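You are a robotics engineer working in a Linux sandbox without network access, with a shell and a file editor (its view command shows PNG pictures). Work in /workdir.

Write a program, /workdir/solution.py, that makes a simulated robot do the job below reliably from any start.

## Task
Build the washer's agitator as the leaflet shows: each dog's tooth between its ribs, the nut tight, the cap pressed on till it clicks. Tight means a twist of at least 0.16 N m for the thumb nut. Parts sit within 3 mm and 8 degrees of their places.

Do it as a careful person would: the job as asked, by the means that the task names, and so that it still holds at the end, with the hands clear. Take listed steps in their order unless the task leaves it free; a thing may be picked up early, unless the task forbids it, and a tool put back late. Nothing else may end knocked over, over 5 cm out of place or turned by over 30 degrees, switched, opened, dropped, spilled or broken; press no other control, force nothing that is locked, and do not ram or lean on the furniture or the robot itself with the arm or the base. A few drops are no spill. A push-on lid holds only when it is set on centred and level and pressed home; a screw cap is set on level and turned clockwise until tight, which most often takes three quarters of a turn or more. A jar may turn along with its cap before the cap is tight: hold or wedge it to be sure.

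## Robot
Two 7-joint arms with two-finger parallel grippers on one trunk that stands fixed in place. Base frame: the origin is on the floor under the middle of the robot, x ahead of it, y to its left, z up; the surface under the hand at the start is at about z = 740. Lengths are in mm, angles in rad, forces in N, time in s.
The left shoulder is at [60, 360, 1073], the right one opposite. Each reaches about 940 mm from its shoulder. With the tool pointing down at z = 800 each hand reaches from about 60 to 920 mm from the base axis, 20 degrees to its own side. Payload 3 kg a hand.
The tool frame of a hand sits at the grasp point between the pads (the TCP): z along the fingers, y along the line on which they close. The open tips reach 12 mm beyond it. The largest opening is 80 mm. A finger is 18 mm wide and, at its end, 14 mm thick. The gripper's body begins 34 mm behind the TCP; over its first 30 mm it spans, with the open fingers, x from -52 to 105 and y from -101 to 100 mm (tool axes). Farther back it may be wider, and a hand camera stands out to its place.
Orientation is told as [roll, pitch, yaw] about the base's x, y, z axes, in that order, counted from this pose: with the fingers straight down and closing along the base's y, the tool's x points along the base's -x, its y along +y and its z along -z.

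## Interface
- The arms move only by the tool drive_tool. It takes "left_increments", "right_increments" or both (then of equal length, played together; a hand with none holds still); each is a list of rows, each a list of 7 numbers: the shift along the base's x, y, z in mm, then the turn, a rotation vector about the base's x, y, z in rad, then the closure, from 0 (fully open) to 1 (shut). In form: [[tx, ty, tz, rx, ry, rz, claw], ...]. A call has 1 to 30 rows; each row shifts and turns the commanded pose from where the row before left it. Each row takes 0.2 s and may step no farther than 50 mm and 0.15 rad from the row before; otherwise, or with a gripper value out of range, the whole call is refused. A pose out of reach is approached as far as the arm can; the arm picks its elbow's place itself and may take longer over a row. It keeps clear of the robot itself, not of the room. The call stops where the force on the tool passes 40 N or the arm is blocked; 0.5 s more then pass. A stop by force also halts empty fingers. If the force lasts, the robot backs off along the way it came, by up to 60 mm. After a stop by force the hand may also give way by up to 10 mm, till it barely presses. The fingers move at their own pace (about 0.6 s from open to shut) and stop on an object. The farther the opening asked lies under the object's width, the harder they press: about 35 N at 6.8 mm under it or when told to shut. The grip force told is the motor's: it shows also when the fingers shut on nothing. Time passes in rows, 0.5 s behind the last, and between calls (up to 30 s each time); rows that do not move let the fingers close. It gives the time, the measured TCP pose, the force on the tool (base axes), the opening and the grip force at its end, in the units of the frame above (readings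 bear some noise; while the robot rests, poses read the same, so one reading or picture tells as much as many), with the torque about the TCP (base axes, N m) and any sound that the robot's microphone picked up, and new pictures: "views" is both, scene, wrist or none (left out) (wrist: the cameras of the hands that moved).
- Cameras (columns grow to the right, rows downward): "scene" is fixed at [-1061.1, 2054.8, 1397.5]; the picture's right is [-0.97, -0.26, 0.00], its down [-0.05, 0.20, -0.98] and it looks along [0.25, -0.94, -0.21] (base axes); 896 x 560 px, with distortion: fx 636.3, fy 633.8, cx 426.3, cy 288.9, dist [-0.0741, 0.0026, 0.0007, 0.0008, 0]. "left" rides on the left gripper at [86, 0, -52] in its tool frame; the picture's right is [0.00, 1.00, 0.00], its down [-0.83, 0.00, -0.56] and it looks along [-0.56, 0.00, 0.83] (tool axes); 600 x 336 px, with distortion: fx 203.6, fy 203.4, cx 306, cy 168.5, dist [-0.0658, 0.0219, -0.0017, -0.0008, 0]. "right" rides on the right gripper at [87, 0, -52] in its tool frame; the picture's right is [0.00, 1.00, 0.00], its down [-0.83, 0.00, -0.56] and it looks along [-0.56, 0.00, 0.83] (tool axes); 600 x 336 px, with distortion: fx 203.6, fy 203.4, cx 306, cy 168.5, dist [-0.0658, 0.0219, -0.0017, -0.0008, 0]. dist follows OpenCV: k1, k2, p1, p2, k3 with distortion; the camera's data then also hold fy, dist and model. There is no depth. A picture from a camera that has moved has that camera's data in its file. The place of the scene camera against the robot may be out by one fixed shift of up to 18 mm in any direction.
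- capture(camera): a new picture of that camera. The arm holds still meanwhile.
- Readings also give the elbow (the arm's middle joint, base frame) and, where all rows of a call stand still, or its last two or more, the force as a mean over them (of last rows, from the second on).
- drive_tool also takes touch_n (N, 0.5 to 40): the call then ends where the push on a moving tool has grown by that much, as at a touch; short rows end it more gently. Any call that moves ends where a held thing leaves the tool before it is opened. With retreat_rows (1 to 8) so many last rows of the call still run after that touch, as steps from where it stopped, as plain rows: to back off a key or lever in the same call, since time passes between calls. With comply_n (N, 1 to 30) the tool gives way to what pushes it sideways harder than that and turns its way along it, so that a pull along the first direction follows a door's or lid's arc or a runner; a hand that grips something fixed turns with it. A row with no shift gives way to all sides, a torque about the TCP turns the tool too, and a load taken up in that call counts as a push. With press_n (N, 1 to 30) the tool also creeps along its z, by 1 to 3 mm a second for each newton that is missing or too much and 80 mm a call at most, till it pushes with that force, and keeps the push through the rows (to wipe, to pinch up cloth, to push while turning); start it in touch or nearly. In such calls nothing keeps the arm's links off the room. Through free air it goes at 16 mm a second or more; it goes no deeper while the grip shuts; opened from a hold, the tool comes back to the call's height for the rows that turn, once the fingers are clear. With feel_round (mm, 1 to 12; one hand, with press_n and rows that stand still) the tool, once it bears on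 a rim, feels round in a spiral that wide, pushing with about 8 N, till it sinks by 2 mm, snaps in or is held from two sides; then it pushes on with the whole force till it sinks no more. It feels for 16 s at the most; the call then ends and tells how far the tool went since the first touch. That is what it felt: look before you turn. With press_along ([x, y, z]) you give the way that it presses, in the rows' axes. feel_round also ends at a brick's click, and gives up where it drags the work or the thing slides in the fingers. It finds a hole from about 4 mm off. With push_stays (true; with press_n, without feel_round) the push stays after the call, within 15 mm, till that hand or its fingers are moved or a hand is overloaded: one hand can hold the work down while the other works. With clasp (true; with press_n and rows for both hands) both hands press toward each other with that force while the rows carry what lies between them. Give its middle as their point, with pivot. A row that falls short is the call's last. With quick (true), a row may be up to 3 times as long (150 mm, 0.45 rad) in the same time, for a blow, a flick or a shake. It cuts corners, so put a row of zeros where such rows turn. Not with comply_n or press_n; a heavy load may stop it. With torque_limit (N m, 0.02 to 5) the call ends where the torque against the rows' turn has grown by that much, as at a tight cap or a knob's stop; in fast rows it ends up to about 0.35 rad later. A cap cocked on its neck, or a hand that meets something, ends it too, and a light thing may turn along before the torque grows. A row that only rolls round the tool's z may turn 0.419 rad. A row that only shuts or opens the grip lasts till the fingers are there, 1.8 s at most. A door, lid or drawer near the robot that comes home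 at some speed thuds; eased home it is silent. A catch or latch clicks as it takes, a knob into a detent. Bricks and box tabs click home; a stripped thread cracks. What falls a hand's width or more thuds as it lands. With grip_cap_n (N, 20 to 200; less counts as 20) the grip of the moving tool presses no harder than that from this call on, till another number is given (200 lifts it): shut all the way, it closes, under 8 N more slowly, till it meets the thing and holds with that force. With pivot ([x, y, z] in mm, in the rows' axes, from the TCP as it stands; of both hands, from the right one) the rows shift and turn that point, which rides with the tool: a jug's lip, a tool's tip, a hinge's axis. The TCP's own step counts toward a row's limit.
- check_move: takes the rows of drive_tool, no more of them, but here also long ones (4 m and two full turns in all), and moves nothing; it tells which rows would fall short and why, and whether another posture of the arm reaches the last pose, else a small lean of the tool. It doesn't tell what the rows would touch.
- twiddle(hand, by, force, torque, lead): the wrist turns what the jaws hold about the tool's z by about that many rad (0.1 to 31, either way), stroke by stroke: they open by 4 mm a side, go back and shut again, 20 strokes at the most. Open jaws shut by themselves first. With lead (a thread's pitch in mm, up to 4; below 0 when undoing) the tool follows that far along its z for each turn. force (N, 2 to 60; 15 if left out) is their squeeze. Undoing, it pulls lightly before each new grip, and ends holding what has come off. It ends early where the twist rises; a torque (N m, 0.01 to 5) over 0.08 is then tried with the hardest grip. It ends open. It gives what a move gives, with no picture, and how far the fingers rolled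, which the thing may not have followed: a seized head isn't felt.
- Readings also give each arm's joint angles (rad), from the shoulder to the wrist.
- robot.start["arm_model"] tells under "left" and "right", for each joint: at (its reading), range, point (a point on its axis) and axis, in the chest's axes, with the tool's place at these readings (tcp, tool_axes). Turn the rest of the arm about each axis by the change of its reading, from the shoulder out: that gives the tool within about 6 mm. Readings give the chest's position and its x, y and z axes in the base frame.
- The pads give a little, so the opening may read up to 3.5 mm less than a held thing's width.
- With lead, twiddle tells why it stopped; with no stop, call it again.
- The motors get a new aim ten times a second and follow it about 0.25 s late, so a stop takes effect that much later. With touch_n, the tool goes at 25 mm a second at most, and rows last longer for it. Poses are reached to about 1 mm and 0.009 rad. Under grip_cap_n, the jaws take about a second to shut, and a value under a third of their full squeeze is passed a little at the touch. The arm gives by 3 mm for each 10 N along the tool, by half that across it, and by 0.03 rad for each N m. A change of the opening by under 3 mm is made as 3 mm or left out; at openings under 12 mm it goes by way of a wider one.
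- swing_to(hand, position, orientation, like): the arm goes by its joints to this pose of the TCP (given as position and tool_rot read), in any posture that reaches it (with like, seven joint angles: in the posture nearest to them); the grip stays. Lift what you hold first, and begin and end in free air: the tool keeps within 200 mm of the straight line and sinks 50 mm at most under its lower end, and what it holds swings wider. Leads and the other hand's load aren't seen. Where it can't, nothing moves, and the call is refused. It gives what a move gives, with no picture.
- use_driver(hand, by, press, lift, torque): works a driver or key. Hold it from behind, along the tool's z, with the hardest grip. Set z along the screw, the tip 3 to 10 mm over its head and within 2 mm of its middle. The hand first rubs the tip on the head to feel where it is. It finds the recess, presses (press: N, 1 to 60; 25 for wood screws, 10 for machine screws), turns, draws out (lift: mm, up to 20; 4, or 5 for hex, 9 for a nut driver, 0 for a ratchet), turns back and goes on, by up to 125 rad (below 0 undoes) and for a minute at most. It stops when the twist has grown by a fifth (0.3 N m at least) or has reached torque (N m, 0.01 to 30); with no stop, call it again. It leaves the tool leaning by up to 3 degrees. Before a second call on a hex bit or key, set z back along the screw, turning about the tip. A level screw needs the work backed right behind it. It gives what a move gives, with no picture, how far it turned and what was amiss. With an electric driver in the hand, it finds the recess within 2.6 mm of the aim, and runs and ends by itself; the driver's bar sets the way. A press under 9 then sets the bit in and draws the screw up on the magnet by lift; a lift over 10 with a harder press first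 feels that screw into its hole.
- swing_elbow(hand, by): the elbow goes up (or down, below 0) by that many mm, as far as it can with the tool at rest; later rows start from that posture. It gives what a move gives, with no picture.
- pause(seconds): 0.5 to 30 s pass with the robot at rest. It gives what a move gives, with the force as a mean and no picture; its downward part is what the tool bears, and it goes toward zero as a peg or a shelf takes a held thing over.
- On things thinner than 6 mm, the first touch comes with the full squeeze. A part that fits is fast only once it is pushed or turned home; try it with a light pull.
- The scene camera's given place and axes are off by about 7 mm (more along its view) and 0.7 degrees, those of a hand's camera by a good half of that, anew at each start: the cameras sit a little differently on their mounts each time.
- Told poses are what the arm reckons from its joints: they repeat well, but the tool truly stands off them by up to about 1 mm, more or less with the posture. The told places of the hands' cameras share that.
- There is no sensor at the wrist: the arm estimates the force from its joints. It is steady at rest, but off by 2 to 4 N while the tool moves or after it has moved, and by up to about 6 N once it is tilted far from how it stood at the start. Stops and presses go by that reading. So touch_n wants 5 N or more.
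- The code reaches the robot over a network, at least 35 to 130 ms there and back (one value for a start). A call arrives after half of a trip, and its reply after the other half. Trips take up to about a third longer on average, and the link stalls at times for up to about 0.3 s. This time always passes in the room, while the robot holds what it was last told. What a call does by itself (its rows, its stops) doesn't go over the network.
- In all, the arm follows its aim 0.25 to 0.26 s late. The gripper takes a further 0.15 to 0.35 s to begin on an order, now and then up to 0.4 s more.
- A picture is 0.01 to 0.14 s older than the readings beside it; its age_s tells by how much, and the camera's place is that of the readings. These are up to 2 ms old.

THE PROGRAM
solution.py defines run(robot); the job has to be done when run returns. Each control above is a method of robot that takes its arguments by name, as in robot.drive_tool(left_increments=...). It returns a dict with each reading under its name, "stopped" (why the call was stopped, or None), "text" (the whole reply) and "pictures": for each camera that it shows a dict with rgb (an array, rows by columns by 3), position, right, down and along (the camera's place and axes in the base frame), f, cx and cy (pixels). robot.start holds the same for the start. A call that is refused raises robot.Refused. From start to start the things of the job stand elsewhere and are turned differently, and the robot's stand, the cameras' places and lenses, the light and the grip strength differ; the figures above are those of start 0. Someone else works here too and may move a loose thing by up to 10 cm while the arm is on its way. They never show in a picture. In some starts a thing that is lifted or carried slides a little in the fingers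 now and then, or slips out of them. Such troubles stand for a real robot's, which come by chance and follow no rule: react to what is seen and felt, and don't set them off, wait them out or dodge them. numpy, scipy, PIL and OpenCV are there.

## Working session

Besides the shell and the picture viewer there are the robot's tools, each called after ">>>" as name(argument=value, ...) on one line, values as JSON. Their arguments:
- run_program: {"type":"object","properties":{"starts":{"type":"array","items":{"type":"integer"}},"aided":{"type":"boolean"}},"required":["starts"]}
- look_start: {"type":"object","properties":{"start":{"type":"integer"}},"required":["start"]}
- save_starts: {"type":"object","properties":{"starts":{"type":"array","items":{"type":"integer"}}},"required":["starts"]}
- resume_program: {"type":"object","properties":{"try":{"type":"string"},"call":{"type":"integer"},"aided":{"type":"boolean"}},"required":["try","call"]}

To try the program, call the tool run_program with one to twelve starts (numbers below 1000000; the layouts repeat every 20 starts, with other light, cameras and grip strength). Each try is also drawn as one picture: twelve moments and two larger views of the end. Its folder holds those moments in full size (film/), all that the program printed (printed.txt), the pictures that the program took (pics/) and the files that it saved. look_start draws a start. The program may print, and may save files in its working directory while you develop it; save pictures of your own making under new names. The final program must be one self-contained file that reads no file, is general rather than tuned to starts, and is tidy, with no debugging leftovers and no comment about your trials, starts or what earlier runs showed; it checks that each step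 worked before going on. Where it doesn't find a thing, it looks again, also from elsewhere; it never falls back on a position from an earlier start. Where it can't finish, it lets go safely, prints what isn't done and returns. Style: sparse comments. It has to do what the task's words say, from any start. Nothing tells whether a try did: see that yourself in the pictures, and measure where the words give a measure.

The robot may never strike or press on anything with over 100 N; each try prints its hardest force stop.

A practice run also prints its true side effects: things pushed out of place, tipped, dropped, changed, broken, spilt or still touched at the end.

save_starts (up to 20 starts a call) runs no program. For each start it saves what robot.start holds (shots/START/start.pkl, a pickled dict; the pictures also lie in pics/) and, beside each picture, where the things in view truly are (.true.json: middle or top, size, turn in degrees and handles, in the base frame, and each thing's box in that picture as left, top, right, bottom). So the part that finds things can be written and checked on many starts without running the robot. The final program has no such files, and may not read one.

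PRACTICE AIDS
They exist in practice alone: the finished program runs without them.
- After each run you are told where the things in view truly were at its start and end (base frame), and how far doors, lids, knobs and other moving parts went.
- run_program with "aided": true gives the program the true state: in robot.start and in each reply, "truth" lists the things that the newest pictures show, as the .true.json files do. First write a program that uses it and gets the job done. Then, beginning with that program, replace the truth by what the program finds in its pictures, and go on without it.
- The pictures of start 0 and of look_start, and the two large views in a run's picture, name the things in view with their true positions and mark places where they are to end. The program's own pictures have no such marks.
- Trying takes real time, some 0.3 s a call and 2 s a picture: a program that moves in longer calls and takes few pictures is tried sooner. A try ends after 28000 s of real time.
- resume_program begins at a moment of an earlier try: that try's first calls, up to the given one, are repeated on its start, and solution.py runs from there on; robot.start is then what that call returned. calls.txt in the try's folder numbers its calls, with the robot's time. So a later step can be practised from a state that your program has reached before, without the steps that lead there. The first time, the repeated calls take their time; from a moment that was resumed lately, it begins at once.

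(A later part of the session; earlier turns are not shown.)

View /workdir/runs/002_start1/pics/000_scene.png

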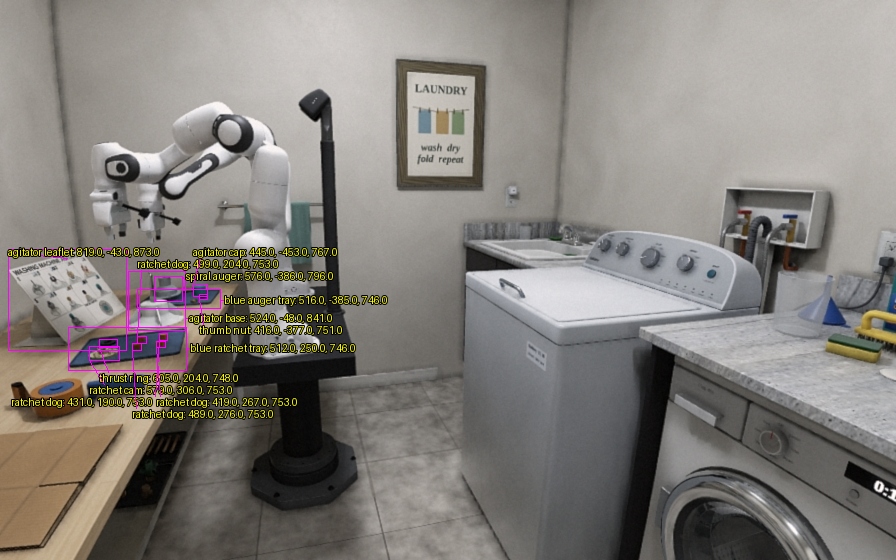

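```bash
cd /workdir; cat > /tmp/l.py <<'E'
import json,glob,pickle
for s in range(20):
    th={}
    for c in ['left','right','scene']:
        for t in json.load(open(f'shots/{s}/pics/000_{c}.true.json'))['things']:
            th[(t['name'],tuple(t['centre']))]=t
    d=pickle.load(open(f'shots/{s}/start.pkl','rb'))
    print(s, d['left_position'], d['right_position'], d['chest position'], d['pictures']['left']['f'], d['pictures']['left']['rgb'].shape,d['pictures']['scene']['position'])
    for k in sorted(th): print('   ',k[0],k[1],th[k]['size'],th[k]['yaw'])
E
python3 /tmp/l.py
```

```text
0 [539.6, 339.2, 1110.3] [607.9, -253.6, 1045.2] [-0.1, 0.0, 1073.0] 203.6 (336, 600, 3) [-1061.1  2054.8  1397.5]
    agitator base (448.0, 19.0, 841.0) [200.0, 200.0, 203.0] 100.0
    agitator cap (452.0, -387.0, 767.0) [57.0, 57.0, 46.0] -89.0
    agitator leaflet (843.0, -16.0, 873.0) [420.0, 193.0, 265.0] -75.0
    blue auger tray (521.0, -318.0, 746.0) [250.0, 310.0, 12.0] -89.0
    blue ratchet tray (508.0, 323.0, 746.0) [250.0, 310.0, 12.0] -98.0
    ratchet cam (589.0, 357.0, 753.0) [82.0, 82.0, 18.0] -98.0
    ratchet dog (413.0, 291.0, 753.0) [13.0, 25.0, 18.0] -113.0
    ratchet dog (424.0, 367.0, 753.0) [13.0, 25.0, 18.0] -88.0
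    ratchet dog (482.0, 284.0, 753.0) [13.0, 25.0, 18.0] -78.0
    ratchet dog (493.0, 355.0, 753.0) [13.0, 25.0, 18.0] -106.0
    spiral auger (581.0, -317.0, 796.0) [128.0, 128.0, 105.0] -89.0
    thrust ring (583.0, 252.0, 748.0) [48.0, 48.0, 9.0] -98.0
1 [530.8, 189.0, 1108.3] [542.9, -219.1, 1045.7] [-0.1, -0.1, 1073.0] 203.6 (336, 600, 3) [ -74.3 1787.4 1280.3]
    agitator base (524.0, -48.0, 841.0) [200.0, 200.0, 203.0] 71.0
    agitator cap (445.0, -453.0, 767.0) [57.0, 57.0, 46.0] -90.0
    agitator leaflet (819.0, -43.0, 873.0) [420.0, 193.0, 265.0] -96.0
    blue auger tray (516.0, -385.0, 746.0) [250.0, 310.0, 12.0] -90.0
    blue ratchet tray (512.0, 250.0, 746.0) [250.0, 310.0, 12.0] -81.0
    bronze bearing (441.0, -310.0, 748.0) [32.0, 32.0, 8.0] -90.0
    ratchet cam (579.0, 306.0, 753.0) [82.0, 82.0, 18.0] -81.0
    ratchet dog (419.0, 267.0, 753.0) [13.0, 25.0, 18.0] -71.0
    ratchet dog (431.0, 190.0, 753.0) [13.0, 25.0, 18.0] -96.0
    ratchet dog (489.0, 276.0, 753.0) [13.0, 25.0, 18.0] -89.0
    ratchet dog (499.0, 204.0, 753.0) [13.0, 25.0, 18.0] -61.0
    spiral auger (576.0, -386.0, 796.0) [128.0, 128.0, 105.0] -90.0
    thrust ring (605.0, 204.0, 748.0) [48.0, 48.0, 9.0] -81.0
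    thumb nut (416.0, -377.0, 751.0) [31.0, 31.0, 15.0] -90.0
2 [492.4, 367.7, 1037.1] [480.9, -66.0, 1024.4] [-0.1, 0.0, 1073.1] 203.6 (336, 600, 3) [-1451.7  1548.8  1149.4]
    agitator base (517.0, 76.0, 841.0) [200.0, 200.0, 203.0] 72.0
    agitator cap (453.0, -312.0, 767.0) [57.0, 57.0, 46.0] -84.0
    agitator leaflet (831.0, 142.0, 873.0) [420.0, 193.0, 265.0] -81.0
    blue auger tray (515.0, -237.0, 746.0) [250.0, 310.0, 12.0] -84.0
    blue ratchet tray (497.0, 426.0, 746.0) [250.0, 310.0, 12.0] -93.0
    bronze bearing (432.0, -171.0, 748.0) [32.0, 32.0, 8.0] -84.0
    ratchet cam (574.0, 467.0, 753.0) [82.0, 82.0, 18.0] -93.0
    ratchet dog (405.0, 384.0, 753.0) [13.0, 25.0, 18.0] -108.0
    ratchet dog (410.0, 462.0, 753.0) [13.0, 25.0, 18.0] -83.0
    ratchet dog (475.0, 384.0, 753.0) [13.0, 25.0, 18.0] -73.0
    ratchet dog (480.0, 456.0, 753.0) [13.0, 25.0, 18.0] -101.0
    spiral auger (575.0, -230.0, 796.0) [128.0, 128.0, 105.0] -84.0
    thrust ring (579.0, 362.0, 748.0) [48.0, 48.0, 9.0] -93.0
    thumb nut (415.0, -240.0, 751.0) [31.0, 31.0, 15.0] -84.0
3 [492.8, 269.7, 1044.1] [499.0, -229.6, 1090.5] [0.2, 0.0, 1073.1] 203.6 (336, 600, 3) [-318.5 2161.9 1500.7]
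    agitator base (601.0, 6.0, 841.0) [200.0, 200.0, 203.0] -152.0
    agitator cap (500.0, -376.0, 767.0) [57.0, 57.0, 46.0] -82.0
    blue auger tray (560.0, -298.0, 746.0) [250.0, 310.0, 12.0] -82.0
    blue ratchet tray (576.0, 293.0, 746.0) [250.0, 310.0, 12.0] -91.0
    bronze bearing (475.0, -235.0, 748.0) [32.0, 32.0, 8.0] -82.0
    ratchet cam (652.0, 337.0, 753.0) [82.0, 82.0, 18.0] -91.0
    ratchet dog (486.0, 247.0, 753.0) [13.0, 25.0, 18.0] -106.0
    ratchet dog (487.0, 325.0, 753.0) [13.0, 25.0, 18.0] -81.0
    ratchet dog (556.0, 250.0, 753.0) [13.0, 25.0, 18.0] -71.0
    ratchet dog (557.0, 322.0, 753.0) [13.0, 25.0, 18.0] -99.0
    spiral auger (619.0, -290.0, 796.0) [128.0, 128.0, 105.0] -82.0
    thrust ring (660.0, 232.0, 748.0) [48.0, 48.0, 9.0] -91.0
    thumb nut (460.0, -305.0, 751.0) [31.0, 31.0, 15.0] -82.0
4 [470.8, 211.1, 1020.1] [471.0, -268.2, 1066.3] [0.1, 0.2, 1073.1] 203.6 (336, 600, 3) [-208.6 1826.  1249.9]
    agitator base (585.0, -55.0, 841.0) [200.0, 200.0, 203.0] -3.0
    agitator cap (499.0, -398.0, 767.0) [57.0, 57.0, 46.0] -83.0
    blue auger tray (559.0, -322.0, 746.0) [250.0, 310.0, 12.0] -83.0
    blue ratchet tray (550.0, 215.0, 746.0) [250.0, 310.0, 12.0] -89.0
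    bronze bearing (475.0, -257.0, 748.0) [32.0, 32.0, 8.0] -83.0
    ratchet cam (624.0, 261.0, 753.0) [82.0, 82.0, 18.0] -89.0
    ratchet dog (460.0, 246.0, 753.0) [13.0, 25.0, 18.0] -79.0
    ratchet dog (461.0, 168.0, 753.0) [13.0, 25.0, 18.0] -104.0
    ratchet dog (530.0, 244.0, 753.0) [13.0, 25.0, 18.0] -97.0
    ratchet dog (531.0, 172.0, 753.0) [13.0, 25.0, 18.0] -69.0
    spiral auger (619.0, -314.0, 796.0) [128.0, 128.0, 105.0] -83.0
    thrust ring (635.0, 156.0, 748.0) [48.0, 48.0, 9.0] -89.0
    thumb nut (459.0, -327.0, 751.0) [31.0, 31.0, 15.0] -83.0
5 [565.2, 241.0, 1107.0] [606.6, -265.6, 1098.4] [0.0, -0.1, 1073.0] 203.6 (336, 600, 3) [-180.2 1884.9 1200.9]
    agitator base (494.0, -22.0, 841.0) [200.0, 200.0, 203.0] -19.0
    agitator cap (449.0, -377.0, 767.0) [57.0, 57.0, 46.0] -90.0
    agitator leaflet (824.0, -56.0, 873.0) [420.0, 193.0, 265.0] -91.0
    blue auger tray (520.0, -309.0, 746.0) [250.0, 310.0, 12.0] -90.0
    blue ratchet tray (510.0, 303.0, 746.0) [250.0, 310.0, 12.0] -81.0
    bronze bearing (445.0, -234.0, 748.0) [32.0, 32.0, 8.0] -90.0
    ratchet cam (577.0, 359.0, 753.0) [82.0, 82.0, 18.0] -81.0
    ratchet dog (417.0, 319.0, 753.0) [13.0, 25.0, 18.0] -71.0
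    ratchet dog (429.0, 243.0, 753.0) [13.0, 25.0, 18.0] -96.0
    ratchet dog (486.0, 328.0, 753.0) [13.0, 25.0, 18.0] -89.0
    ratchet dog (497.0, 257.0, 753.0) [13.0, 25.0, 18.0] -61.0
    spiral auger (580.0, -310.0, 796.0) [128.0, 128.0, 105.0] -90.0
    thrust ring (603.0, 256.0, 748.0) [48.0, 48.0, 9.0] -81.0
    thumb nut (420.0, -301.0, 751.0) [31.0, 31.0, 15.0] -90.0
6 [482.9, 328.6, 1102.6] [526.8, -101.1, 1074.0] [-0.0, 0.1, 1073.0] 203.6 (336, 600, 3) [-528.  1907.6 1295.4]
    agitator base (602.0, 46.0, 841.0) [200.0, 200.0, 203.0] 97.0
    agitator cap (505.0, -287.0, 767.0) [57.0, 57.0, 46.0] -91.0
    blue auger tray (577.0, -221.0, 746.0) [250.0, 310.0, 12.0] -91.0
    blue ratchet tray (543.0, 365.0, 746.0) [250.0, 310.0, 12.0] -90.0
    bronze bearing (504.0, -144.0, 748.0) [32.0, 32.0, 8.0] -91.0
    ratchet cam (618.0, 409.0, 753.0) [82.0, 82.0, 18.0] -90.0
    ratchet dog (454.0, 318.0, 753.0) [13.0, 25.0, 18.0] -105.0
    ratchet dog (454.0, 396.0, 753.0) [13.0, 25.0, 18.0] -80.0
    ratchet dog (524.0, 322.0, 753.0) [13.0, 25.0, 18.0] -70.0
    ratchet dog (524.0, 394.0, 753.0) [13.0, 25.0, 18.0] -98.0
    spiral auger (637.0, -222.0, 796.0) [128.0, 128.0, 105.0] -91.0
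    thrust ring (628.0, 304.0, 748.0) [48.0, 48.0, 9.0] -90.0
    thumb nut (477.0, -210.0, 751.0) [31.0, 31.0, 15.0] -91.0
7 [448.9, 277.2, 1064.9] [540.9, -212.8, 1095.1] [-0.2, -0.0, 1073.1] 203.6 (336, 600, 3) [ -72.8   -1.7 1486.7]
    agitator base (435.0, 4.0, 841.0) [200.0, 200.0, 203.0] 96.0
    agitator cap (399.0, -357.0, 767.0) [57.0, 57.0, 46.0] -83.0
    agitator leaflet (786.0, -88.0, 873.0) [420.0, 193.0, 265.0] -89.0
    blue auger tray (461.0, -281.0, 746.0) [250.0, 310.0, 12.0] -83.0
    blue ratchet tray (447.0, 319.0, 746.0) [250.0, 310.0, 12.0] -97.0
    bronze bearing (377.0, -216.0, 748.0) [32.0, 32.0, 8.0] -83.0
    ratchet cam (527.0, 355.0, 753.0) [82.0, 82.0, 18.0] -97.0
    ratchet dog (353.0, 283.0, 753.0) [13.0, 25.0, 18.0] -112.0
    ratchet dog (362.0, 360.0, 753.0) [13.0, 25.0, 18.0] -87.0
    ratchet dog (423.0, 278.0, 753.0) [13.0, 25.0, 18.0] -77.0
    ratchet dog (431.0, 350.0, 753.0) [13.0, 25.0, 18.0] -105.0
    spiral auger (520.0, -274.0, 796.0) [128.0, 128.0, 105.0] -83.0
    thrust ring (525.0, 250.0, 748.0) [48.0, 48.0, 9.0] -97.0
    thumb nut (360.0, -285.0, 751.0) [31.0, 31.0, 15.0] -83.0
8 [608.5, 303.4, 1034.0] [564.8, -106.6, 1083.1] [-0.1, 0.1, 1073.0] 203.6 (336, 600, 3) [ -70.    -2.  1490.4]
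    agitator base (483.0, 38.0, 841.0) [200.0, 200.0, 203.0] -85.0
    agitator cap (443.0, -323.0, 767.0) [57.0, 57.0, 46.0] -89.0
    agitator leaflet (818.0, -76.0, 873.0) [420.0, 193.0, 265.0] -80.0
    blue auger tray (513.0, -254.0, 746.0) [250.0, 310.0, 12.0] -89.0
    blue ratchet tray (491.0, 319.0, 746.0) [250.0, 310.0, 12.0] -96.0
    bronze bearing (437.0, -180.0, 748.0) [32.0, 32.0, 8.0] -89.0
    ratchet cam (571.0, 356.0, 753.0) [82.0, 82.0, 18.0] -96.0
    ratchet dog (398.0, 281.0, 753.0) [13.0, 25.0, 18.0] -111.0
    ratchet dog (406.0, 359.0, 753.0) [13.0, 25.0, 18.0] -86.0
    ratchet dog (468.0, 278.0, 753.0) [13.0, 25.0, 18.0] -76.0
    ratchet dog (475.0, 350.0, 753.0) [13.0, 25.0, 18.0] -104.0
    spiral auger (573.0, -254.0, 796.0) [128.0, 128.0, 105.0] -89.0
    thrust ring (570.0, 250.0, 748.0) [48.0, 48.0, 9.0] -96.0
    thumb nut (413.0, -247.0, 751.0) [31.0, 31.0, 15.0] -89.0
9 [520.4, 134.5, 1082.7] [581.3, -365.1, 1026.3] [-0.0, -0.0, 1073.0] 203.6 (336, 600, 3) [ -58.2 2097.7 1343.6]
    agitator base (470.0, -101.0, 841.0) [200.0, 200.0, 203.0] -14.0
    agitator cap (500.0, -461.0, 767.0) [57.0, 57.0, 46.0] -93.0
    blue auger tray (573.0, -396.0, 746.0) [250.0, 310.0, 12.0] -93.0
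    blue ratchet tray (547.0, 229.0, 746.0) [250.0, 310.0, 12.0] -87.0
    bronze bearing (502.0, -317.0, 748.0) [32.0, 32.0, 8.0] -93.0
    ratchet cam (620.0, 278.0, 753.0) [82.0, 82.0, 18.0] -87.0
    ratchet dog (456.0, 256.0, 753.0) [13.0, 25.0, 18.0] -77.0
    ratchet dog (460.0, 178.0, 753.0) [13.0, 25.0, 18.0] -102.0
    ratchet dog (526.0, 257.0, 753.0) [13.0, 25.0, 18.0] -95.0
    ratchet dog (530.0, 185.0, 753.0) [13.0, 25.0, 18.0] -67.0
    spiral auger (633.0, -399.0, 796.0) [128.0, 128.0, 105.0] -93.0
    thrust ring (635.0, 174.0, 748.0) [48.0, 48.0, 9.0] -87.0
    thumb nut (474.0, -383.0, 751.0) [31.0, 31.0, 15.0] -93.0
10 [515.1, 284.8, 1019.9] [655.5, -200.5, 1046.1] [0.0, -0.1, 1073.1] 203.6 (336, 600, 3) [ -79.1 2198.8 1328.9]
    agitator base (407.0, -18.0, 841.0) [200.0, 200.0, 203.0] -106.0
    agitator cap (387.0, -369.0, 767.0) [57.0, 57.0, 46.0] -91.0
    agitator leaflet (787.0, -77.0, 873.0) [420.0, 193.0, 265.0] -98.0
    blue auger tray (458.0, -302.0, 746.0) [250.0, 310.0, 12.0] -91.0
    blue ratchet tray (476.0, 312.0, 746.0) [250.0, 310.0, 12.0] -92.0
    ratchet cam (552.0, 355.0, 753.0) [82.0, 82.0, 18.0] -92.0
    ratchet dog (385.0, 268.0, 753.0) [13.0, 25.0, 18.0] -107.0
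    ratchet dog (387.0, 346.0, 753.0) [13.0, 25.0, 18.0] -82.0
    ratchet dog (455.0, 270.0, 753.0) [13.0, 25.0, 18.0] -72.0
    ratchet dog (457.0, 342.0, 753.0) [13.0, 25.0, 18.0] -100.0
    spiral auger (518.0, -303.0, 796.0) [128.0, 128.0, 105.0] -91.0
    thrust ring (559.0, 250.0, 748.0) [48.0, 48.0, 9.0] -92.0
    thumb nut (358.0, -293.0, 751.0) [31.0, 31.0, 15.0] -91.0
11 [409.6, 357.4, 1078.6] [409.5, -30.7, 1088.7] [0.0, -0.1, 1073.1] 203.6 (336, 600, 3) [-821.2 1744.7 2203.9]
    agitator base (585.0, 84.0, 841.0) [200.0, 200.0, 203.0] -8.0
    agitator cap (494.0, -248.0, 767.0) [57.0, 57.0, 46.0] -90.0
    blue auger tray (565.0, -180.0, 746.0) [250.0, 310.0, 12.0] -90.0
    blue ratchet tray (559.0, 414.0, 746.0) [250.0, 310.0, 12.0] -90.0
    bronze bearing (490.0, -104.0, 748.0) [32.0, 32.0, 8.0] -90.0
    ratchet cam (634.0, 459.0, 753.0) [82.0, 82.0, 18.0] -90.0
    ratchet dog (470.0, 444.0, 753.0) [13.0, 25.0, 18.0] -80.0
    ratchet dog (471.0, 367.0, 753.0) [13.0, 25.0, 18.0] -105.0
    ratchet dog (540.0, 371.0, 753.0) [13.0, 25.0, 18.0] -70.0
    ratchet dog (540.0, 443.0, 753.0) [13.0, 25.0, 18.0] -98.0
    spiral auger (625.0, -181.0, 796.0) [128.0, 128.0, 105.0] -90.0
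    thrust ring (645.0, 355.0, 748.0) [48.0, 48.0, 9.0] -90.0
    thumb nut (465.0, -171.0, 751.0) [31.0, 31.0, 15.0] -90.0
12 [516.7, 212.1, 1098.0] [499.6, -219.3, 1104.7] [0.0, 0.1, 1072.9] 203.6 (336, 600, 3) [-109.7 2403.4 1776.7]
    agitator base (462.0, -67.0, 841.0) [200.0, 200.0, 203.0] -102.0
    agitator cap (403.0, -466.0, 767.0) [57.0, 57.0, 46.0] -85.0
    agitator leaflet (764.0, 56.0, 873.0) [420.0, 193.0, 265.0] -99.0
    blue auger tray (467.0, -392.0, 746.0) [250.0, 310.0, 12.0] -85.0
    blue ratchet tray (450.0, 229.0, 746.0) [250.0, 310.0, 12.0] -97.0
    bronze bearing (385.0, -324.0, 748.0) [32.0, 32.0, 8.0] -85.0
    ratchet cam (530.0, 265.0, 753.0) [82.0, 82.0, 18.0] -97.0
    ratchet dog (356.0, 194.0, 753.0) [13.0, 25.0, 18.0] -112.0
    ratchet dog (365.0, 271.0, 753.0) [13.0, 25.0, 18.0] -87.0
    ratchet dog (426.0, 189.0, 753.0) [13.0, 25.0, 18.0] -77.0
    ratchet dog (435.0, 261.0, 753.0) [13.0, 25.0, 18.0] -105.0
    spiral auger (527.0, -386.0, 796.0) [128.0, 128.0, 105.0] -85.0
    thrust ring (528.0, 160.0, 748.0) [48.0, 48.0, 9.0] -97.0
    thumb nut (367.0, -393.0, 751.0) [31.0, 31.0, 15.0] -85.0
13 [642.9, 232.8, 1037.1] [601.1, -265.7, 1012.6] [0.0, -0.1, 1073.0] 203.6 (336, 600, 3) [  15.3 1772.8 1303.1]
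    agitator base (449.0, -56.0, 841.0) [200.0, 200.0, 203.0] 110.0
    agitator cap (385.0, -422.0, 767.0) [57.0, 57.0, 46.0] -96.0
    agitator leaflet (793.0, -86.0, 873.0) [420.0, 193.0, 265.0] -95.0
    blue auger tray (462.0, -362.0, 746.0) [250.0, 310.0, 12.0] -96.0
    blue ratchet tray (440.0, 248.0, 746.0) [250.0, 310.0, 12.0] -95.0
    ratchet cam (519.0, 286.0, 753.0) [82.0, 82.0, 18.0] -95.0
    ratchet dog (347.0, 210.0, 753.0) [13.0, 25.0, 18.0] -110.0
    ratchet dog (354.0, 287.0, 753.0) [13.0, 25.0, 18.0] -85.0
    ratchet dog (416.0, 207.0, 753.0) [13.0, 25.0, 18.0] -75.0
    ratchet dog (423.0, 279.0, 753.0) [13.0, 25.0, 18.0] -103.0
    spiral auger (522.0, -368.0, 796.0) [128.0, 128.0, 105.0] -96.0
    thrust ring (519.0, 180.0, 748.0) [48.0, 48.0, 9.0] -95.0
    thumb nut (363.0, -343.0, 751.0) [31.0, 31.0, 15.0] -96.0
14 [517.8, 194.3, 1053.7] [572.4, -307.2, 1062.8] [-0.1, 0.0, 1073.0] 203.6 (336, 600, 3) [-778.  2126.2 1243. ]
    agitator base (469.0, -60.0, 841.0) [200.0, 200.0, 203.0] 93.0
    agitator cap (498.0, -405.0, 767.0) [57.0, 57.0, 46.0] -83.0
    blue auger tray (559.0, -328.0, 746.0) [250.0, 310.0, 12.0] -83.0
    blue ratchet tray (546.0, 255.0, 746.0) [250.0, 310.0, 12.0] -93.0
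    bronze bearing (475.0, -264.0, 748.0) [32.0, 32.0, 8.0] -83.0
    ratchet cam (623.0, 297.0, 753.0) [82.0, 82.0, 18.0] -93.0
    ratchet dog (455.0, 213.0, 753.0) [13.0, 25.0, 18.0] -108.0
    ratchet dog (459.0, 291.0, 753.0) [13.0, 25.0, 18.0] -83.0
    ratchet dog (525.0, 213.0, 753.0) [13.0, 25.0, 18.0] -73.0
    ratchet dog (528.0, 285.0, 753.0) [13.0, 25.0, 18.0] -101.0
    spiral auger (619.0, -321.0, 796.0) [128.0, 128.0, 105.0] -83.0
    thrust ring (628.0, 191.0, 748.0) [48.0, 48.0, 9.0] -93.0
    thumb nut (459.0, -333.0, 751.0) [31.0, 31.0, 15.0] -83.0
15 [482.5, 49.6, 1036.7] [485.9, -314.4, 1085.1] [-0.1, 0.0, 1072.9] 203.6 (336, 600, 3) [-1214.   2328.   1489.4]
    agitator base (383.0, -115.0, 841.0) [200.0, 200.0, 203.0] -10.0
    agitator cap (401.0, -508.0, 767.0) [57.0, 57.0, 46.0] -80.0
    agitator leaflet (773.0, -191.0, 873.0) [420.0, 193.0, 265.0] -89.0
    blue auger tray (458.0, -429.0, 746.0) [250.0, 310.0, 12.0] -80.0
    blue ratchet tray (458.0, 183.0, 746.0) [250.0, 310.0, 12.0] -85.0
    bronze bearing (371.0, -368.0, 748.0) [32.0, 32.0, 8.0] -80.0
    ratchet cam (529.0, 235.0, 753.0) [82.0, 82.0, 18.0] -85.0
    ratchet dog (366.0, 207.0, 753.0) [13.0, 25.0, 18.0] -75.0
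    ratchet dog (373.0, 129.0, 753.0) [13.0, 25.0, 18.0] -100.0
    ratchet dog (436.0, 211.0, 753.0) [13.0, 25.0, 18.0] -93.0
    ratchet dog (442.0, 139.0, 753.0) [13.0, 25.0, 18.0] -65.0
    spiral auger (517.0, -419.0, 796.0) [128.0, 128.0, 105.0] -80.0
    thrust ring (548.0, 131.0, 748.0) [48.0, 48.0, 9.0] -85.0
    thumb nut (358.0, -438.0, 751.0) [31.0, 31.0, 15.0] -80.0
16 [544.8, 383.4, 1009.8] [503.4, -129.1, 1107.2] [0.1, 0.1, 1073.1] 203.6 (336, 600, 3) [-1281.8  2433.9  1539. ]
    agitator base (388.0, 42.0, 841.0) [200.0, 200.0, 203.0] -41.0
    agitator cap (378.0, -344.0, 767.0) [57.0, 57.0, 46.0] -100.0
    agitator leaflet (768.0, 9.0, 873.0) [420.0, 193.0, 265.0] -85.0
    blue auger tray (458.0, -288.0, 746.0) [250.0, 310.0, 12.0] -100.0
    blue ratchet tray (443.0, 346.0, 746.0) [250.0, 310.0, 12.0] -94.0
    blue tape gun (461.0, 744.0, 769.0) [307.0, 125.0, 58.0] 10.0
    bronze bearing (397.0, -202.0, 748.0) [32.0, 32.0, 8.0] -100.0
    ratchet cam (520.0, 386.0, 753.0) [82.0, 82.0, 18.0] -94.0
    ratchet dog (351.0, 305.0, 753.0) [13.0, 25.0, 18.0] -109.0
    ratchet dog (356.0, 382.0, 753.0) [13.0, 25.0, 18.0] -84.0
    ratchet dog (421.0, 304.0, 753.0) [13.0, 25.0, 18.0] -74.0
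    ratchet dog (426.0, 376.0, 753.0) [13.0, 25.0, 18.0] -102.0
    spiral auger (518.0, -298.0, 796.0) [128.0, 128.0, 105.0] -100.0
    thrust ring (524.0, 280.0, 748.0) [48.0, 48.0, 9.0] -94.0
    thumb nut (361.0, -264.0, 751.0) [31.0, 31.0, 15.0] -100.0
17 [504.7, 235.4, 1014.7] [670.1, -188.9, 1026.1] [-0.1, 0.1, 1073.0] 203.6 (336, 600, 3) [-388.7 1826.2 1428.4]
    agitator base (542.0, -21.0, 841.0) [200.0, 200.0, 203.0] 160.0
    agitator cap (499.0, -374.0, 767.0) [57.0, 57.0, 46.0] -91.0
    agitator leaflet (887.0, -69.0, 873.0) [420.0, 193.0, 265.0] -90.0
    blue auger tray (570.0, -307.0, 746.0) [250.0, 310.0, 12.0] -91.0
    blue ratchet tray (563.0, 262.0, 746.0) [250.0, 310.0, 12.0] -88.0
    bronze bearing (496.0, -230.0, 748.0) [32.0, 32.0, 8.0] -91.0
    ratchet cam (636.0, 310.0, 753.0) [82.0, 82.0, 18.0] -88.0
    ratchet dog (473.0, 289.0, 753.0) [13.0, 25.0, 18.0] -78.0
    ratchet dog (476.0, 212.0, 753.0) [13.0, 25.0, 18.0] -103.0
    ratchet dog (543.0, 290.0, 753.0) [13.0, 25.0, 18.0] -96.0
    ratchet dog (546.0, 218.0, 753.0) [13.0, 25.0, 18.0] -68.0
    spiral auger (630.0, -307.0, 796.0) [128.0, 128.0, 105.0] -91.0
    thrust ring (651.0, 205.0, 748.0) [48.0, 48.0, 9.0] -88.0
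    thumb nut (470.0, -297.0, 751.0) [31.0, 31.0, 15.0] -91.0
18 [523.0, 230.1, 1065.2] [643.1, -219.9, 1012.5] [0.1, 0.0, 1073.0] 203.6 (336, 600, 3) [-630.  2167.4 1440.1]
    agitator base (460.0, -20.0, 841.0) [200.0, 200.0, 203.0] 167.0
    agitator leaflet (766.0, 50.0, 873.0) [420.0, 193.0, 265.0] -86.0
    blue auger tray (475.0, -303.0, 746.0) [250.0, 310.0, 12.0] -92.0
    blue ratchet tray (459.0, 313.0, 746.0) [250.0, 310.0, 12.0] -81.0
    bronze bearing (403.0, -225.0, 748.0) [32.0, 32.0, 8.0] -92.0
    ratchet cam (526.0, 369.0, 753.0) [82.0, 82.0, 18.0] -81.0
    ratchet dog (366.0, 330.0, 753.0) [13.0, 25.0, 18.0] -71.0
    ratchet dog (378.0, 253.0, 753.0) [13.0, 25.0, 18.0] -96.0
    ratchet dog (436.0, 339.0, 753.0) [13.0, 25.0, 18.0] -89.0
    ratchet dog (447.0, 268.0, 753.0) [13.0, 25.0, 18.0] -61.0
    spiral auger (535.0, -305.0, 796.0) [128.0, 128.0, 105.0] -92.0
    thrust ring (553.0, 267.0, 748.0) [48.0, 48.0, 9.0] -81.0
19 [599.3, 278.7, 1098.6] [656.6, -192.4, 1027.1] [0.1, -0.2, 1073.0] 203.6 (336, 600, 3) [-469.1 2213.7 1336.9]
    agitator base (449.0, -34.0, 841.0) [200.0, 200.0, 203.0] -172.0
    agitator cap (433.0, -392.0, 767.0) [57.0, 57.0, 46.0] -95.0
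    agitator leaflet (844.0, -32.0, 873.0) [420.0, 193.0, 265.0] -94.0
    blue auger tray (508.0, -330.0, 746.0) [250.0, 310.0, 12.0] -95.0
    blue ratchet tray (508.0, 318.0, 746.0) [250.0, 310.0, 12.0] -100.0
    ratchet cam (590.0, 349.0, 753.0) [82.0, 82.0, 18.0] -100.0
    ratchet dog (412.0, 287.0, 753.0) [13.0, 25.0, 18.0] -115.0
    ratchet dog (425.0, 363.0, 753.0) [13.0, 25.0, 18.0] -90.0
    ratchet dog (482.0, 279.0, 753.0) [13.0, 25.0, 18.0] -80.0
    ratchet dog (494.0, 350.0, 753.0) [13.0, 25.0, 18.0] -108.0
    spiral auger (568.0, -335.0, 796.0) [128.0, 128.0, 105.0] -95.0
    thrust ring (582.0, 244.0, 748.0) [48.0, 48.0, 9.0] -100.0
    thumb nut (409.0, -313.0, 751.0) [31.0, 31.0, 15.0] -95.0
```

```bash
mkdir -p /workdir/dev; cd /workdir/dev; cat > lib0.py <<'E'
import math, pickle
import numpy as np
from scipy.spatial.transform import Rotation as Rot
R0 = np.diag([-1.0, 1.0, -1.0])
def rot(roll=0.0, pitch=0.0, yaw=0.0):
    return Rot.from_euler('xyz', [roll, pitch, yaw]).as_matrix() @ R0
class Arm:
    def __init__(s, robot, side):
        s.robot, s.side = robot, side
        s.read(robot.start)
        s.claw = 1 - s.gap/80 if s.gap < 79 else 0.0
    def read(s, r):
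        s.r = r
        s.p = np.array(r[s.side+'_position'], float)
        s.R = rot(*r[s.side+'_tool_rot'])
        s.gap = r[s.side+'_finger_gap']
        s.F = np.array(r[s.side+'_wrist_force'])
    def rows(s, rows, **kw):
        r = s.robot.drive_tool(**{s.side+'_increments': [[float(v) for v in x] for x in rows]}, **kw)
        s.read(r)
        return r
    def go(s, p=None, R=None, claw=None, step=45, astep=0.14, hold=0, **kw):
        p = s.p if p is None else np.array(p, float)
        R = s.R if R is None else R
        if claw is not None: s.claw = claw
        d = p - s.p
        w = Rot.from_matrix(R @ s.R.T).as_rotvec()
        n = max(1, int(math.ceil(max(np.linalg.norm(d)/step, np.linalg.norm(w)/astep))))
        rows = [[*(d/n), *(w/n), s.claw]]*n + [[0]*6+[s.claw]]*hold
        while len(rows) > 30:
            s.rows(rows[:30], **{k:v for k,v in kw.items() if k!='views'}); rows = rows[30:]
        return s.rows(rows, **kw)
    def snap(s, name=None):
        r = s.robot.capture(camera=s.side)
        pic = r['pictures'][s.side]
        if name:
            pickle.dump(dict(pic, tcp=s.p, R=s.R, gap=s.gap), open(name+'.pkl','wb'))
        return pic
    def cam_at(s, c, R, **kw):
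        return s.go(np.array(c) - R @ np.array([86.5,0,-52]), R, **kw)
E
cat > e1.py <<'E'
def run(robot):
    L, Rr = Arm(robot,'left'), Arm(robot,'right')
    yaw = math.radians(15)
    n = np.array([-0.89*math.cos(yaw), -0.89*math.sin(yaw), 0.45])
    u = np.array([-math.sin(yaw), math.cos(yaw), 0]); v = np.cross(u, n)*-1
    v = np.array([0.45*math.cos(yaw), 0.45*math.sin(yaw), 0.89])
    c = np.array([843-25, -16-7, 873.])
    Rv = rot(0, -0.5, yaw)
    L.go([540, 400, 1110])
    Rr.go([600, -60, 1120], Rv)
    r = Rr.cam_at(c + n*240+v*60, Rv); print(r['text']); Rr.snap('leaf0')
    k=1
    for dv in (70, -20):
        for du in ((-130, 0, 130) if dv>0 else (130,0,-130)):
            r = Rr.cam_at(c + n*165 + u*du + v*dv, Rv, touch_n=None) if False else Rr.cam_at(c + n*165 + u*du + v*(dv+30), Rv)
            print(r['stopped'], Rr.p); Rr.snap('leaf%d'%k); k+=1
    Rr.go([600, -100, 1120], Rv)
    Rr.go([500, -320, 1000], rot()); Rr.snap('trayR')
    Rr.go([450, -320, 900], rot()); Rr.snap('trayR2')
    L.go([480, 320, 950], rot()); L.snap('trayL')
    L.go([448, 19, 1050], rot()); L.snap('base')
E
cat lib0.py e1.py > ../solution.py
```

```text
(no output)
```

>>> run_program(starts=[0], aided=true)

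```text
start 0: the program ran to its end; ended at 25 s after 25 calls; force stops 0; side effects: none; picture: runs/003_start0/film.png
truly, at the start (base frame, mm): agitator base middle [448.0, 19.0, 841.0], turned 100.0 degrees; thrust ring middle [583.0, 252.0, 748.0], turned -98.0 degrees; ratchet cam middle [589.0, 357.0, 753.0], turned -98.0 degrees; ratchet dog middle [424.0, 367.0, 753.0], turned -88.0 degrees; ratchet dog middle [413.0, 291.0, 753.0], turned -113.0 degrees; ratchet dog middle [493.0, 355.0, 753.0], turned -106.0 degrees; ratchet dog middle [482.0, 284.0, 753.0], turned -78.0 degrees; spiral auger middle [581.0, -317.0, 796.0], turned -89.0 degrees; agitator cap middle [452.0, -387.0, 767.0], turned -89.0 degrees; blue auger tray middle [521.0, -318.0, 746.0], turned -89.0 degrees; blue ratchet tray middle [508.0, 323.0, 746.0], turned -98.0 degrees; agitator leaflet middle [843.0, -16.0, 873.0], turned -75.0 degrees
truly, at the end (base frame, mm): agitator base middle [448.0, 19.0, 841.0], turned 100.0 degrees; thrust ring middle [583.0, 252.0, 748.0], turned -98.0 degrees; ratchet cam middle [589.0, 357.0, 753.0], turned -98.0 degrees; ratchet dog middle [424.0, 367.0, 753.0], turned -88.0 degrees; ratchet dog middle [413.0, 291.0, 753.0], turned -113.0 degrees; ratchet dog middle [493.0, 355.0, 753.0], turned -106.0 degrees; ratchet dog middle [482.0, 284.0, 753.0], turned -78.0 degrees; spiral auger middle [581.0, -317.0, 796.0], turned -89.0 degrees; bronze bearing middle [444.0, -244.0, 748.0], turned -89.0 degrees; thumb nut middle [420.0, -312.0, 751.0], turned -89.0 degrees; agitator cap middle [452.0, -387.0, 767.0], turned -89.0 degrees; blue auger tray middle [521.0, -318.0, 746.0], turned -89.0 degrees; blue ratchet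 tray middle [508.0, 323.0, 746.0], turned -98.0 degrees
time_s: 4.1
left_position: [540.1, 399.9, 1110.0]
left_tool_rot: [0.0, 0.0, 0.002]
left_wrist_force: [0.5, -0.9, -0.9]
left_ft_torque: [0.12, 0.08, 0.09]
left_finger_gap: 80.0
left_grip_force: 0.1
left_joint angles: [-0.037, -0.227, -0.044, 2.22, -0.01, 1.147, -0.073]
left_elbow: [69.1, 364.0, 1399.1]
right_position: [734.8, -44.9, 1029.9]
right_tool_rot: [0.004, -0.499, 0.268]
right_wrist_force: [-0.6, 0.0, -0.9]
right_ft_torque: [0.18, -0.38, -0.06]
right_finger_gap: 80.0
right_grip_force: 0.0
right_joint angles: [0.257, 0.445, 0.204, 1.74, -0.337, 0.49, 0.41]
right_elbow: [258.0, -291.1, 1323.1]
right joints allow a turn about the tool's z of: [2.443, -4.363]
chest position: [0.1, 0.0, 1073.0]
chest axes: [[1.0, 0.0001, -0.0001], [-0.0001, 1.0, 0.0], [0.0001, 0.0, 1.0]]
None [ 851.1 -149.3 1032.9]
None [ 817.3  -24.2 1031.7]
None [ 782.8  102.5 1031.6]
None [744.   93.4 951.7]
None [777.6 -33.1 952.7]
None [ 811.7 -158.8  951.5]
```

```bash
cd /workdir/runs/003_start0; ls -R . | head -80; cat calls.txt; python3 -c "
import pickle,cv2,numpy as np
ims=[cv2.rotate(pickle.load(open(f'leaf{i}.pkl','rb'))['rgb'][...,::-1],cv2.ROTATE_180) for i in range(7)]
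cv2.imwrite('/tmp/a.png',cv2.resize(ims[0],None,fx=2.5,fy=2.5,interpolation=cv2.INTER_CUBIC))
"
```

```text
.:
base.pkl
calls.txt
film
film.png
leaf0.pkl
leaf1.pkl
leaf2.pkl
leaf3.pkl
leaf4.pkl
leaf5.pkl
leaf6.pkl
pics
printed.txt
solution.py
trayL.pkl
trayR.pkl
trayR2.pkl

./film:
00_0s.png
01_0s.png
02_6s.png
03_6s.png
04_11s.png
05_11s.png
06_17s.png
07_17s.png
08_24s.png
09_24s.png
10_25s.png
11_25s.png

./pics:
000_left.json
000_left.png
000_right.json
000_right.png
000_scene.json
000_scene.png
004_right.json
004_right.png
007_right.json
007_right.png
009_right.json
009_right.png
011_right.json
011_right.png
014_right.json
014_right.png
016_right.json
016_right.png
018_right.json
018_right.png
022_right.json
022_right.png
024_right.json
024_right.png
026_left.json
026_left.png
029_left.json
029_left.png
1 1.0 s drive_tool
2 2.5 s drive_tool
3 4.1 s drive_tool
4 4.1 s capture
5 5.5 s drive_tool
6 5.6 s capture
7 7.5 s drive_tool
8 7.6 s capture
9 8.9 s drive_tool
10 9.0 s capture
11 10.7 s drive_tool
12 10.8 s capture
13 11.9 s drive_tool
14 12.0 s capture
15 13.9 s drive_tool
16 14.0 s capture
17 16.7 s drive_tool
18 18.5 s drive_tool
19 18.6 s capture
20 19.7 s drive_tool
21 19.9 s capture
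22 21.5 s drive_tool
23 21.5 s capture
24 24.5 s drive_tool
25 24.5 s capture
```

View /workdir/runs/003_start0/film.png

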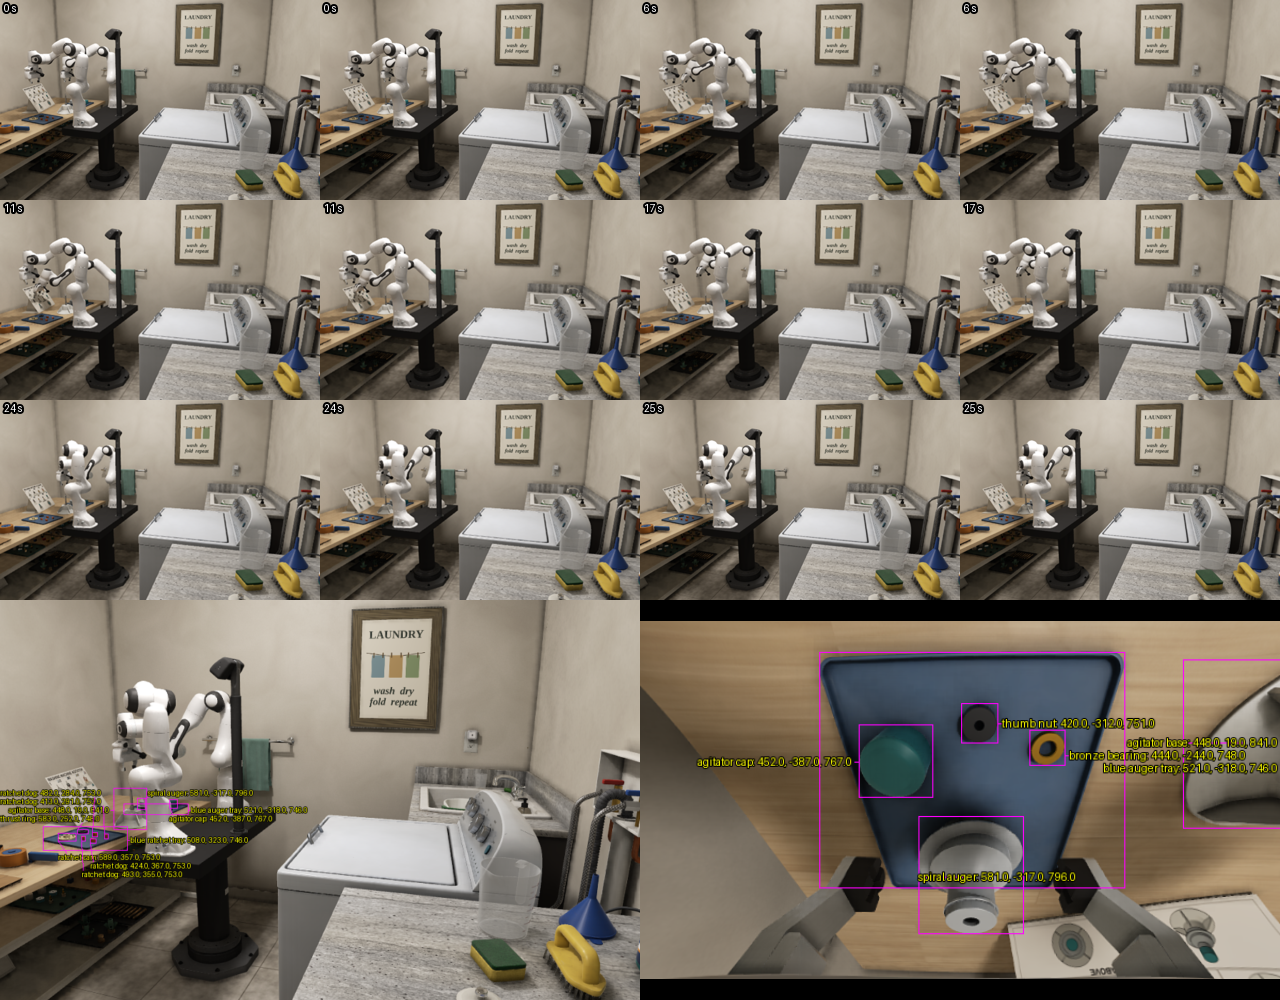

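View /tmp/a.png

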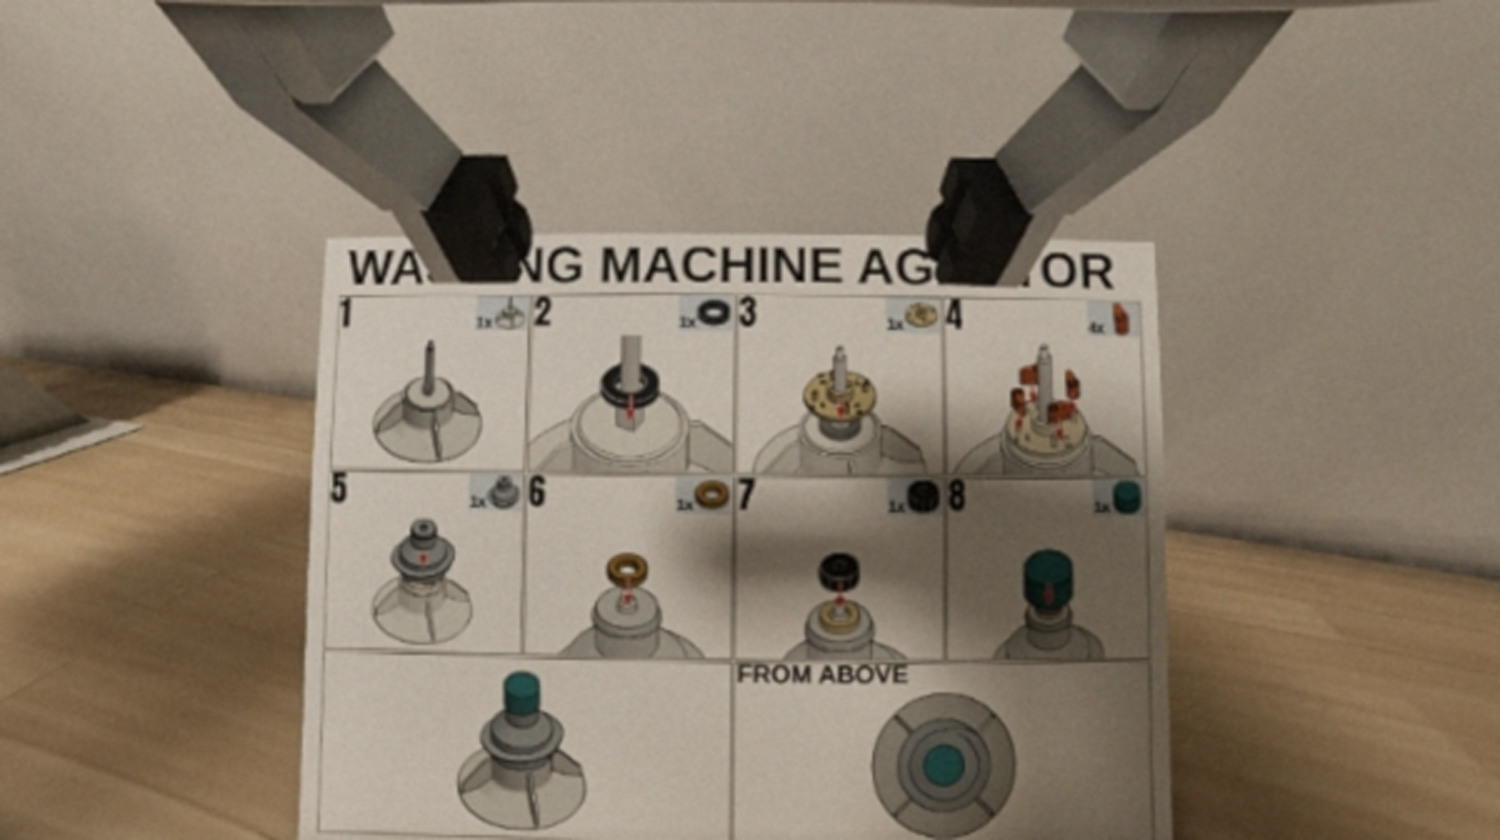

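```bash
cd /workdir/runs/003_start0; python3 -c "
import pickle,cv2,numpy as np
ims=[cv2.rotate(pickle.load(open(f'leaf{i}.pkl','rb'))['rgb'][...,::-1],cv2.ROTATE_180) for i in range(7)]
cv2.imwrite('/tmp/a.png',cv2.resize(ims[1][100:300,100:500],None,fx=4,fy=4,interpolation=cv2.INTER_CUBIC))
ims=[pickle.load(open(f'{n}.pkl','rb'))['rgb'][...,::-1] for n in ['trayR','trayR2','trayL','base']]
cv2.imwrite('/tmp/b.png',cv2.resize(np.vstack([np.hstack(ims[:2]),np.hstack(ims[2:])]),None,fx=1.5,fy=1.5,interpolation=cv2.INTER_CUBIC))
"
```

```text
(no output)
```

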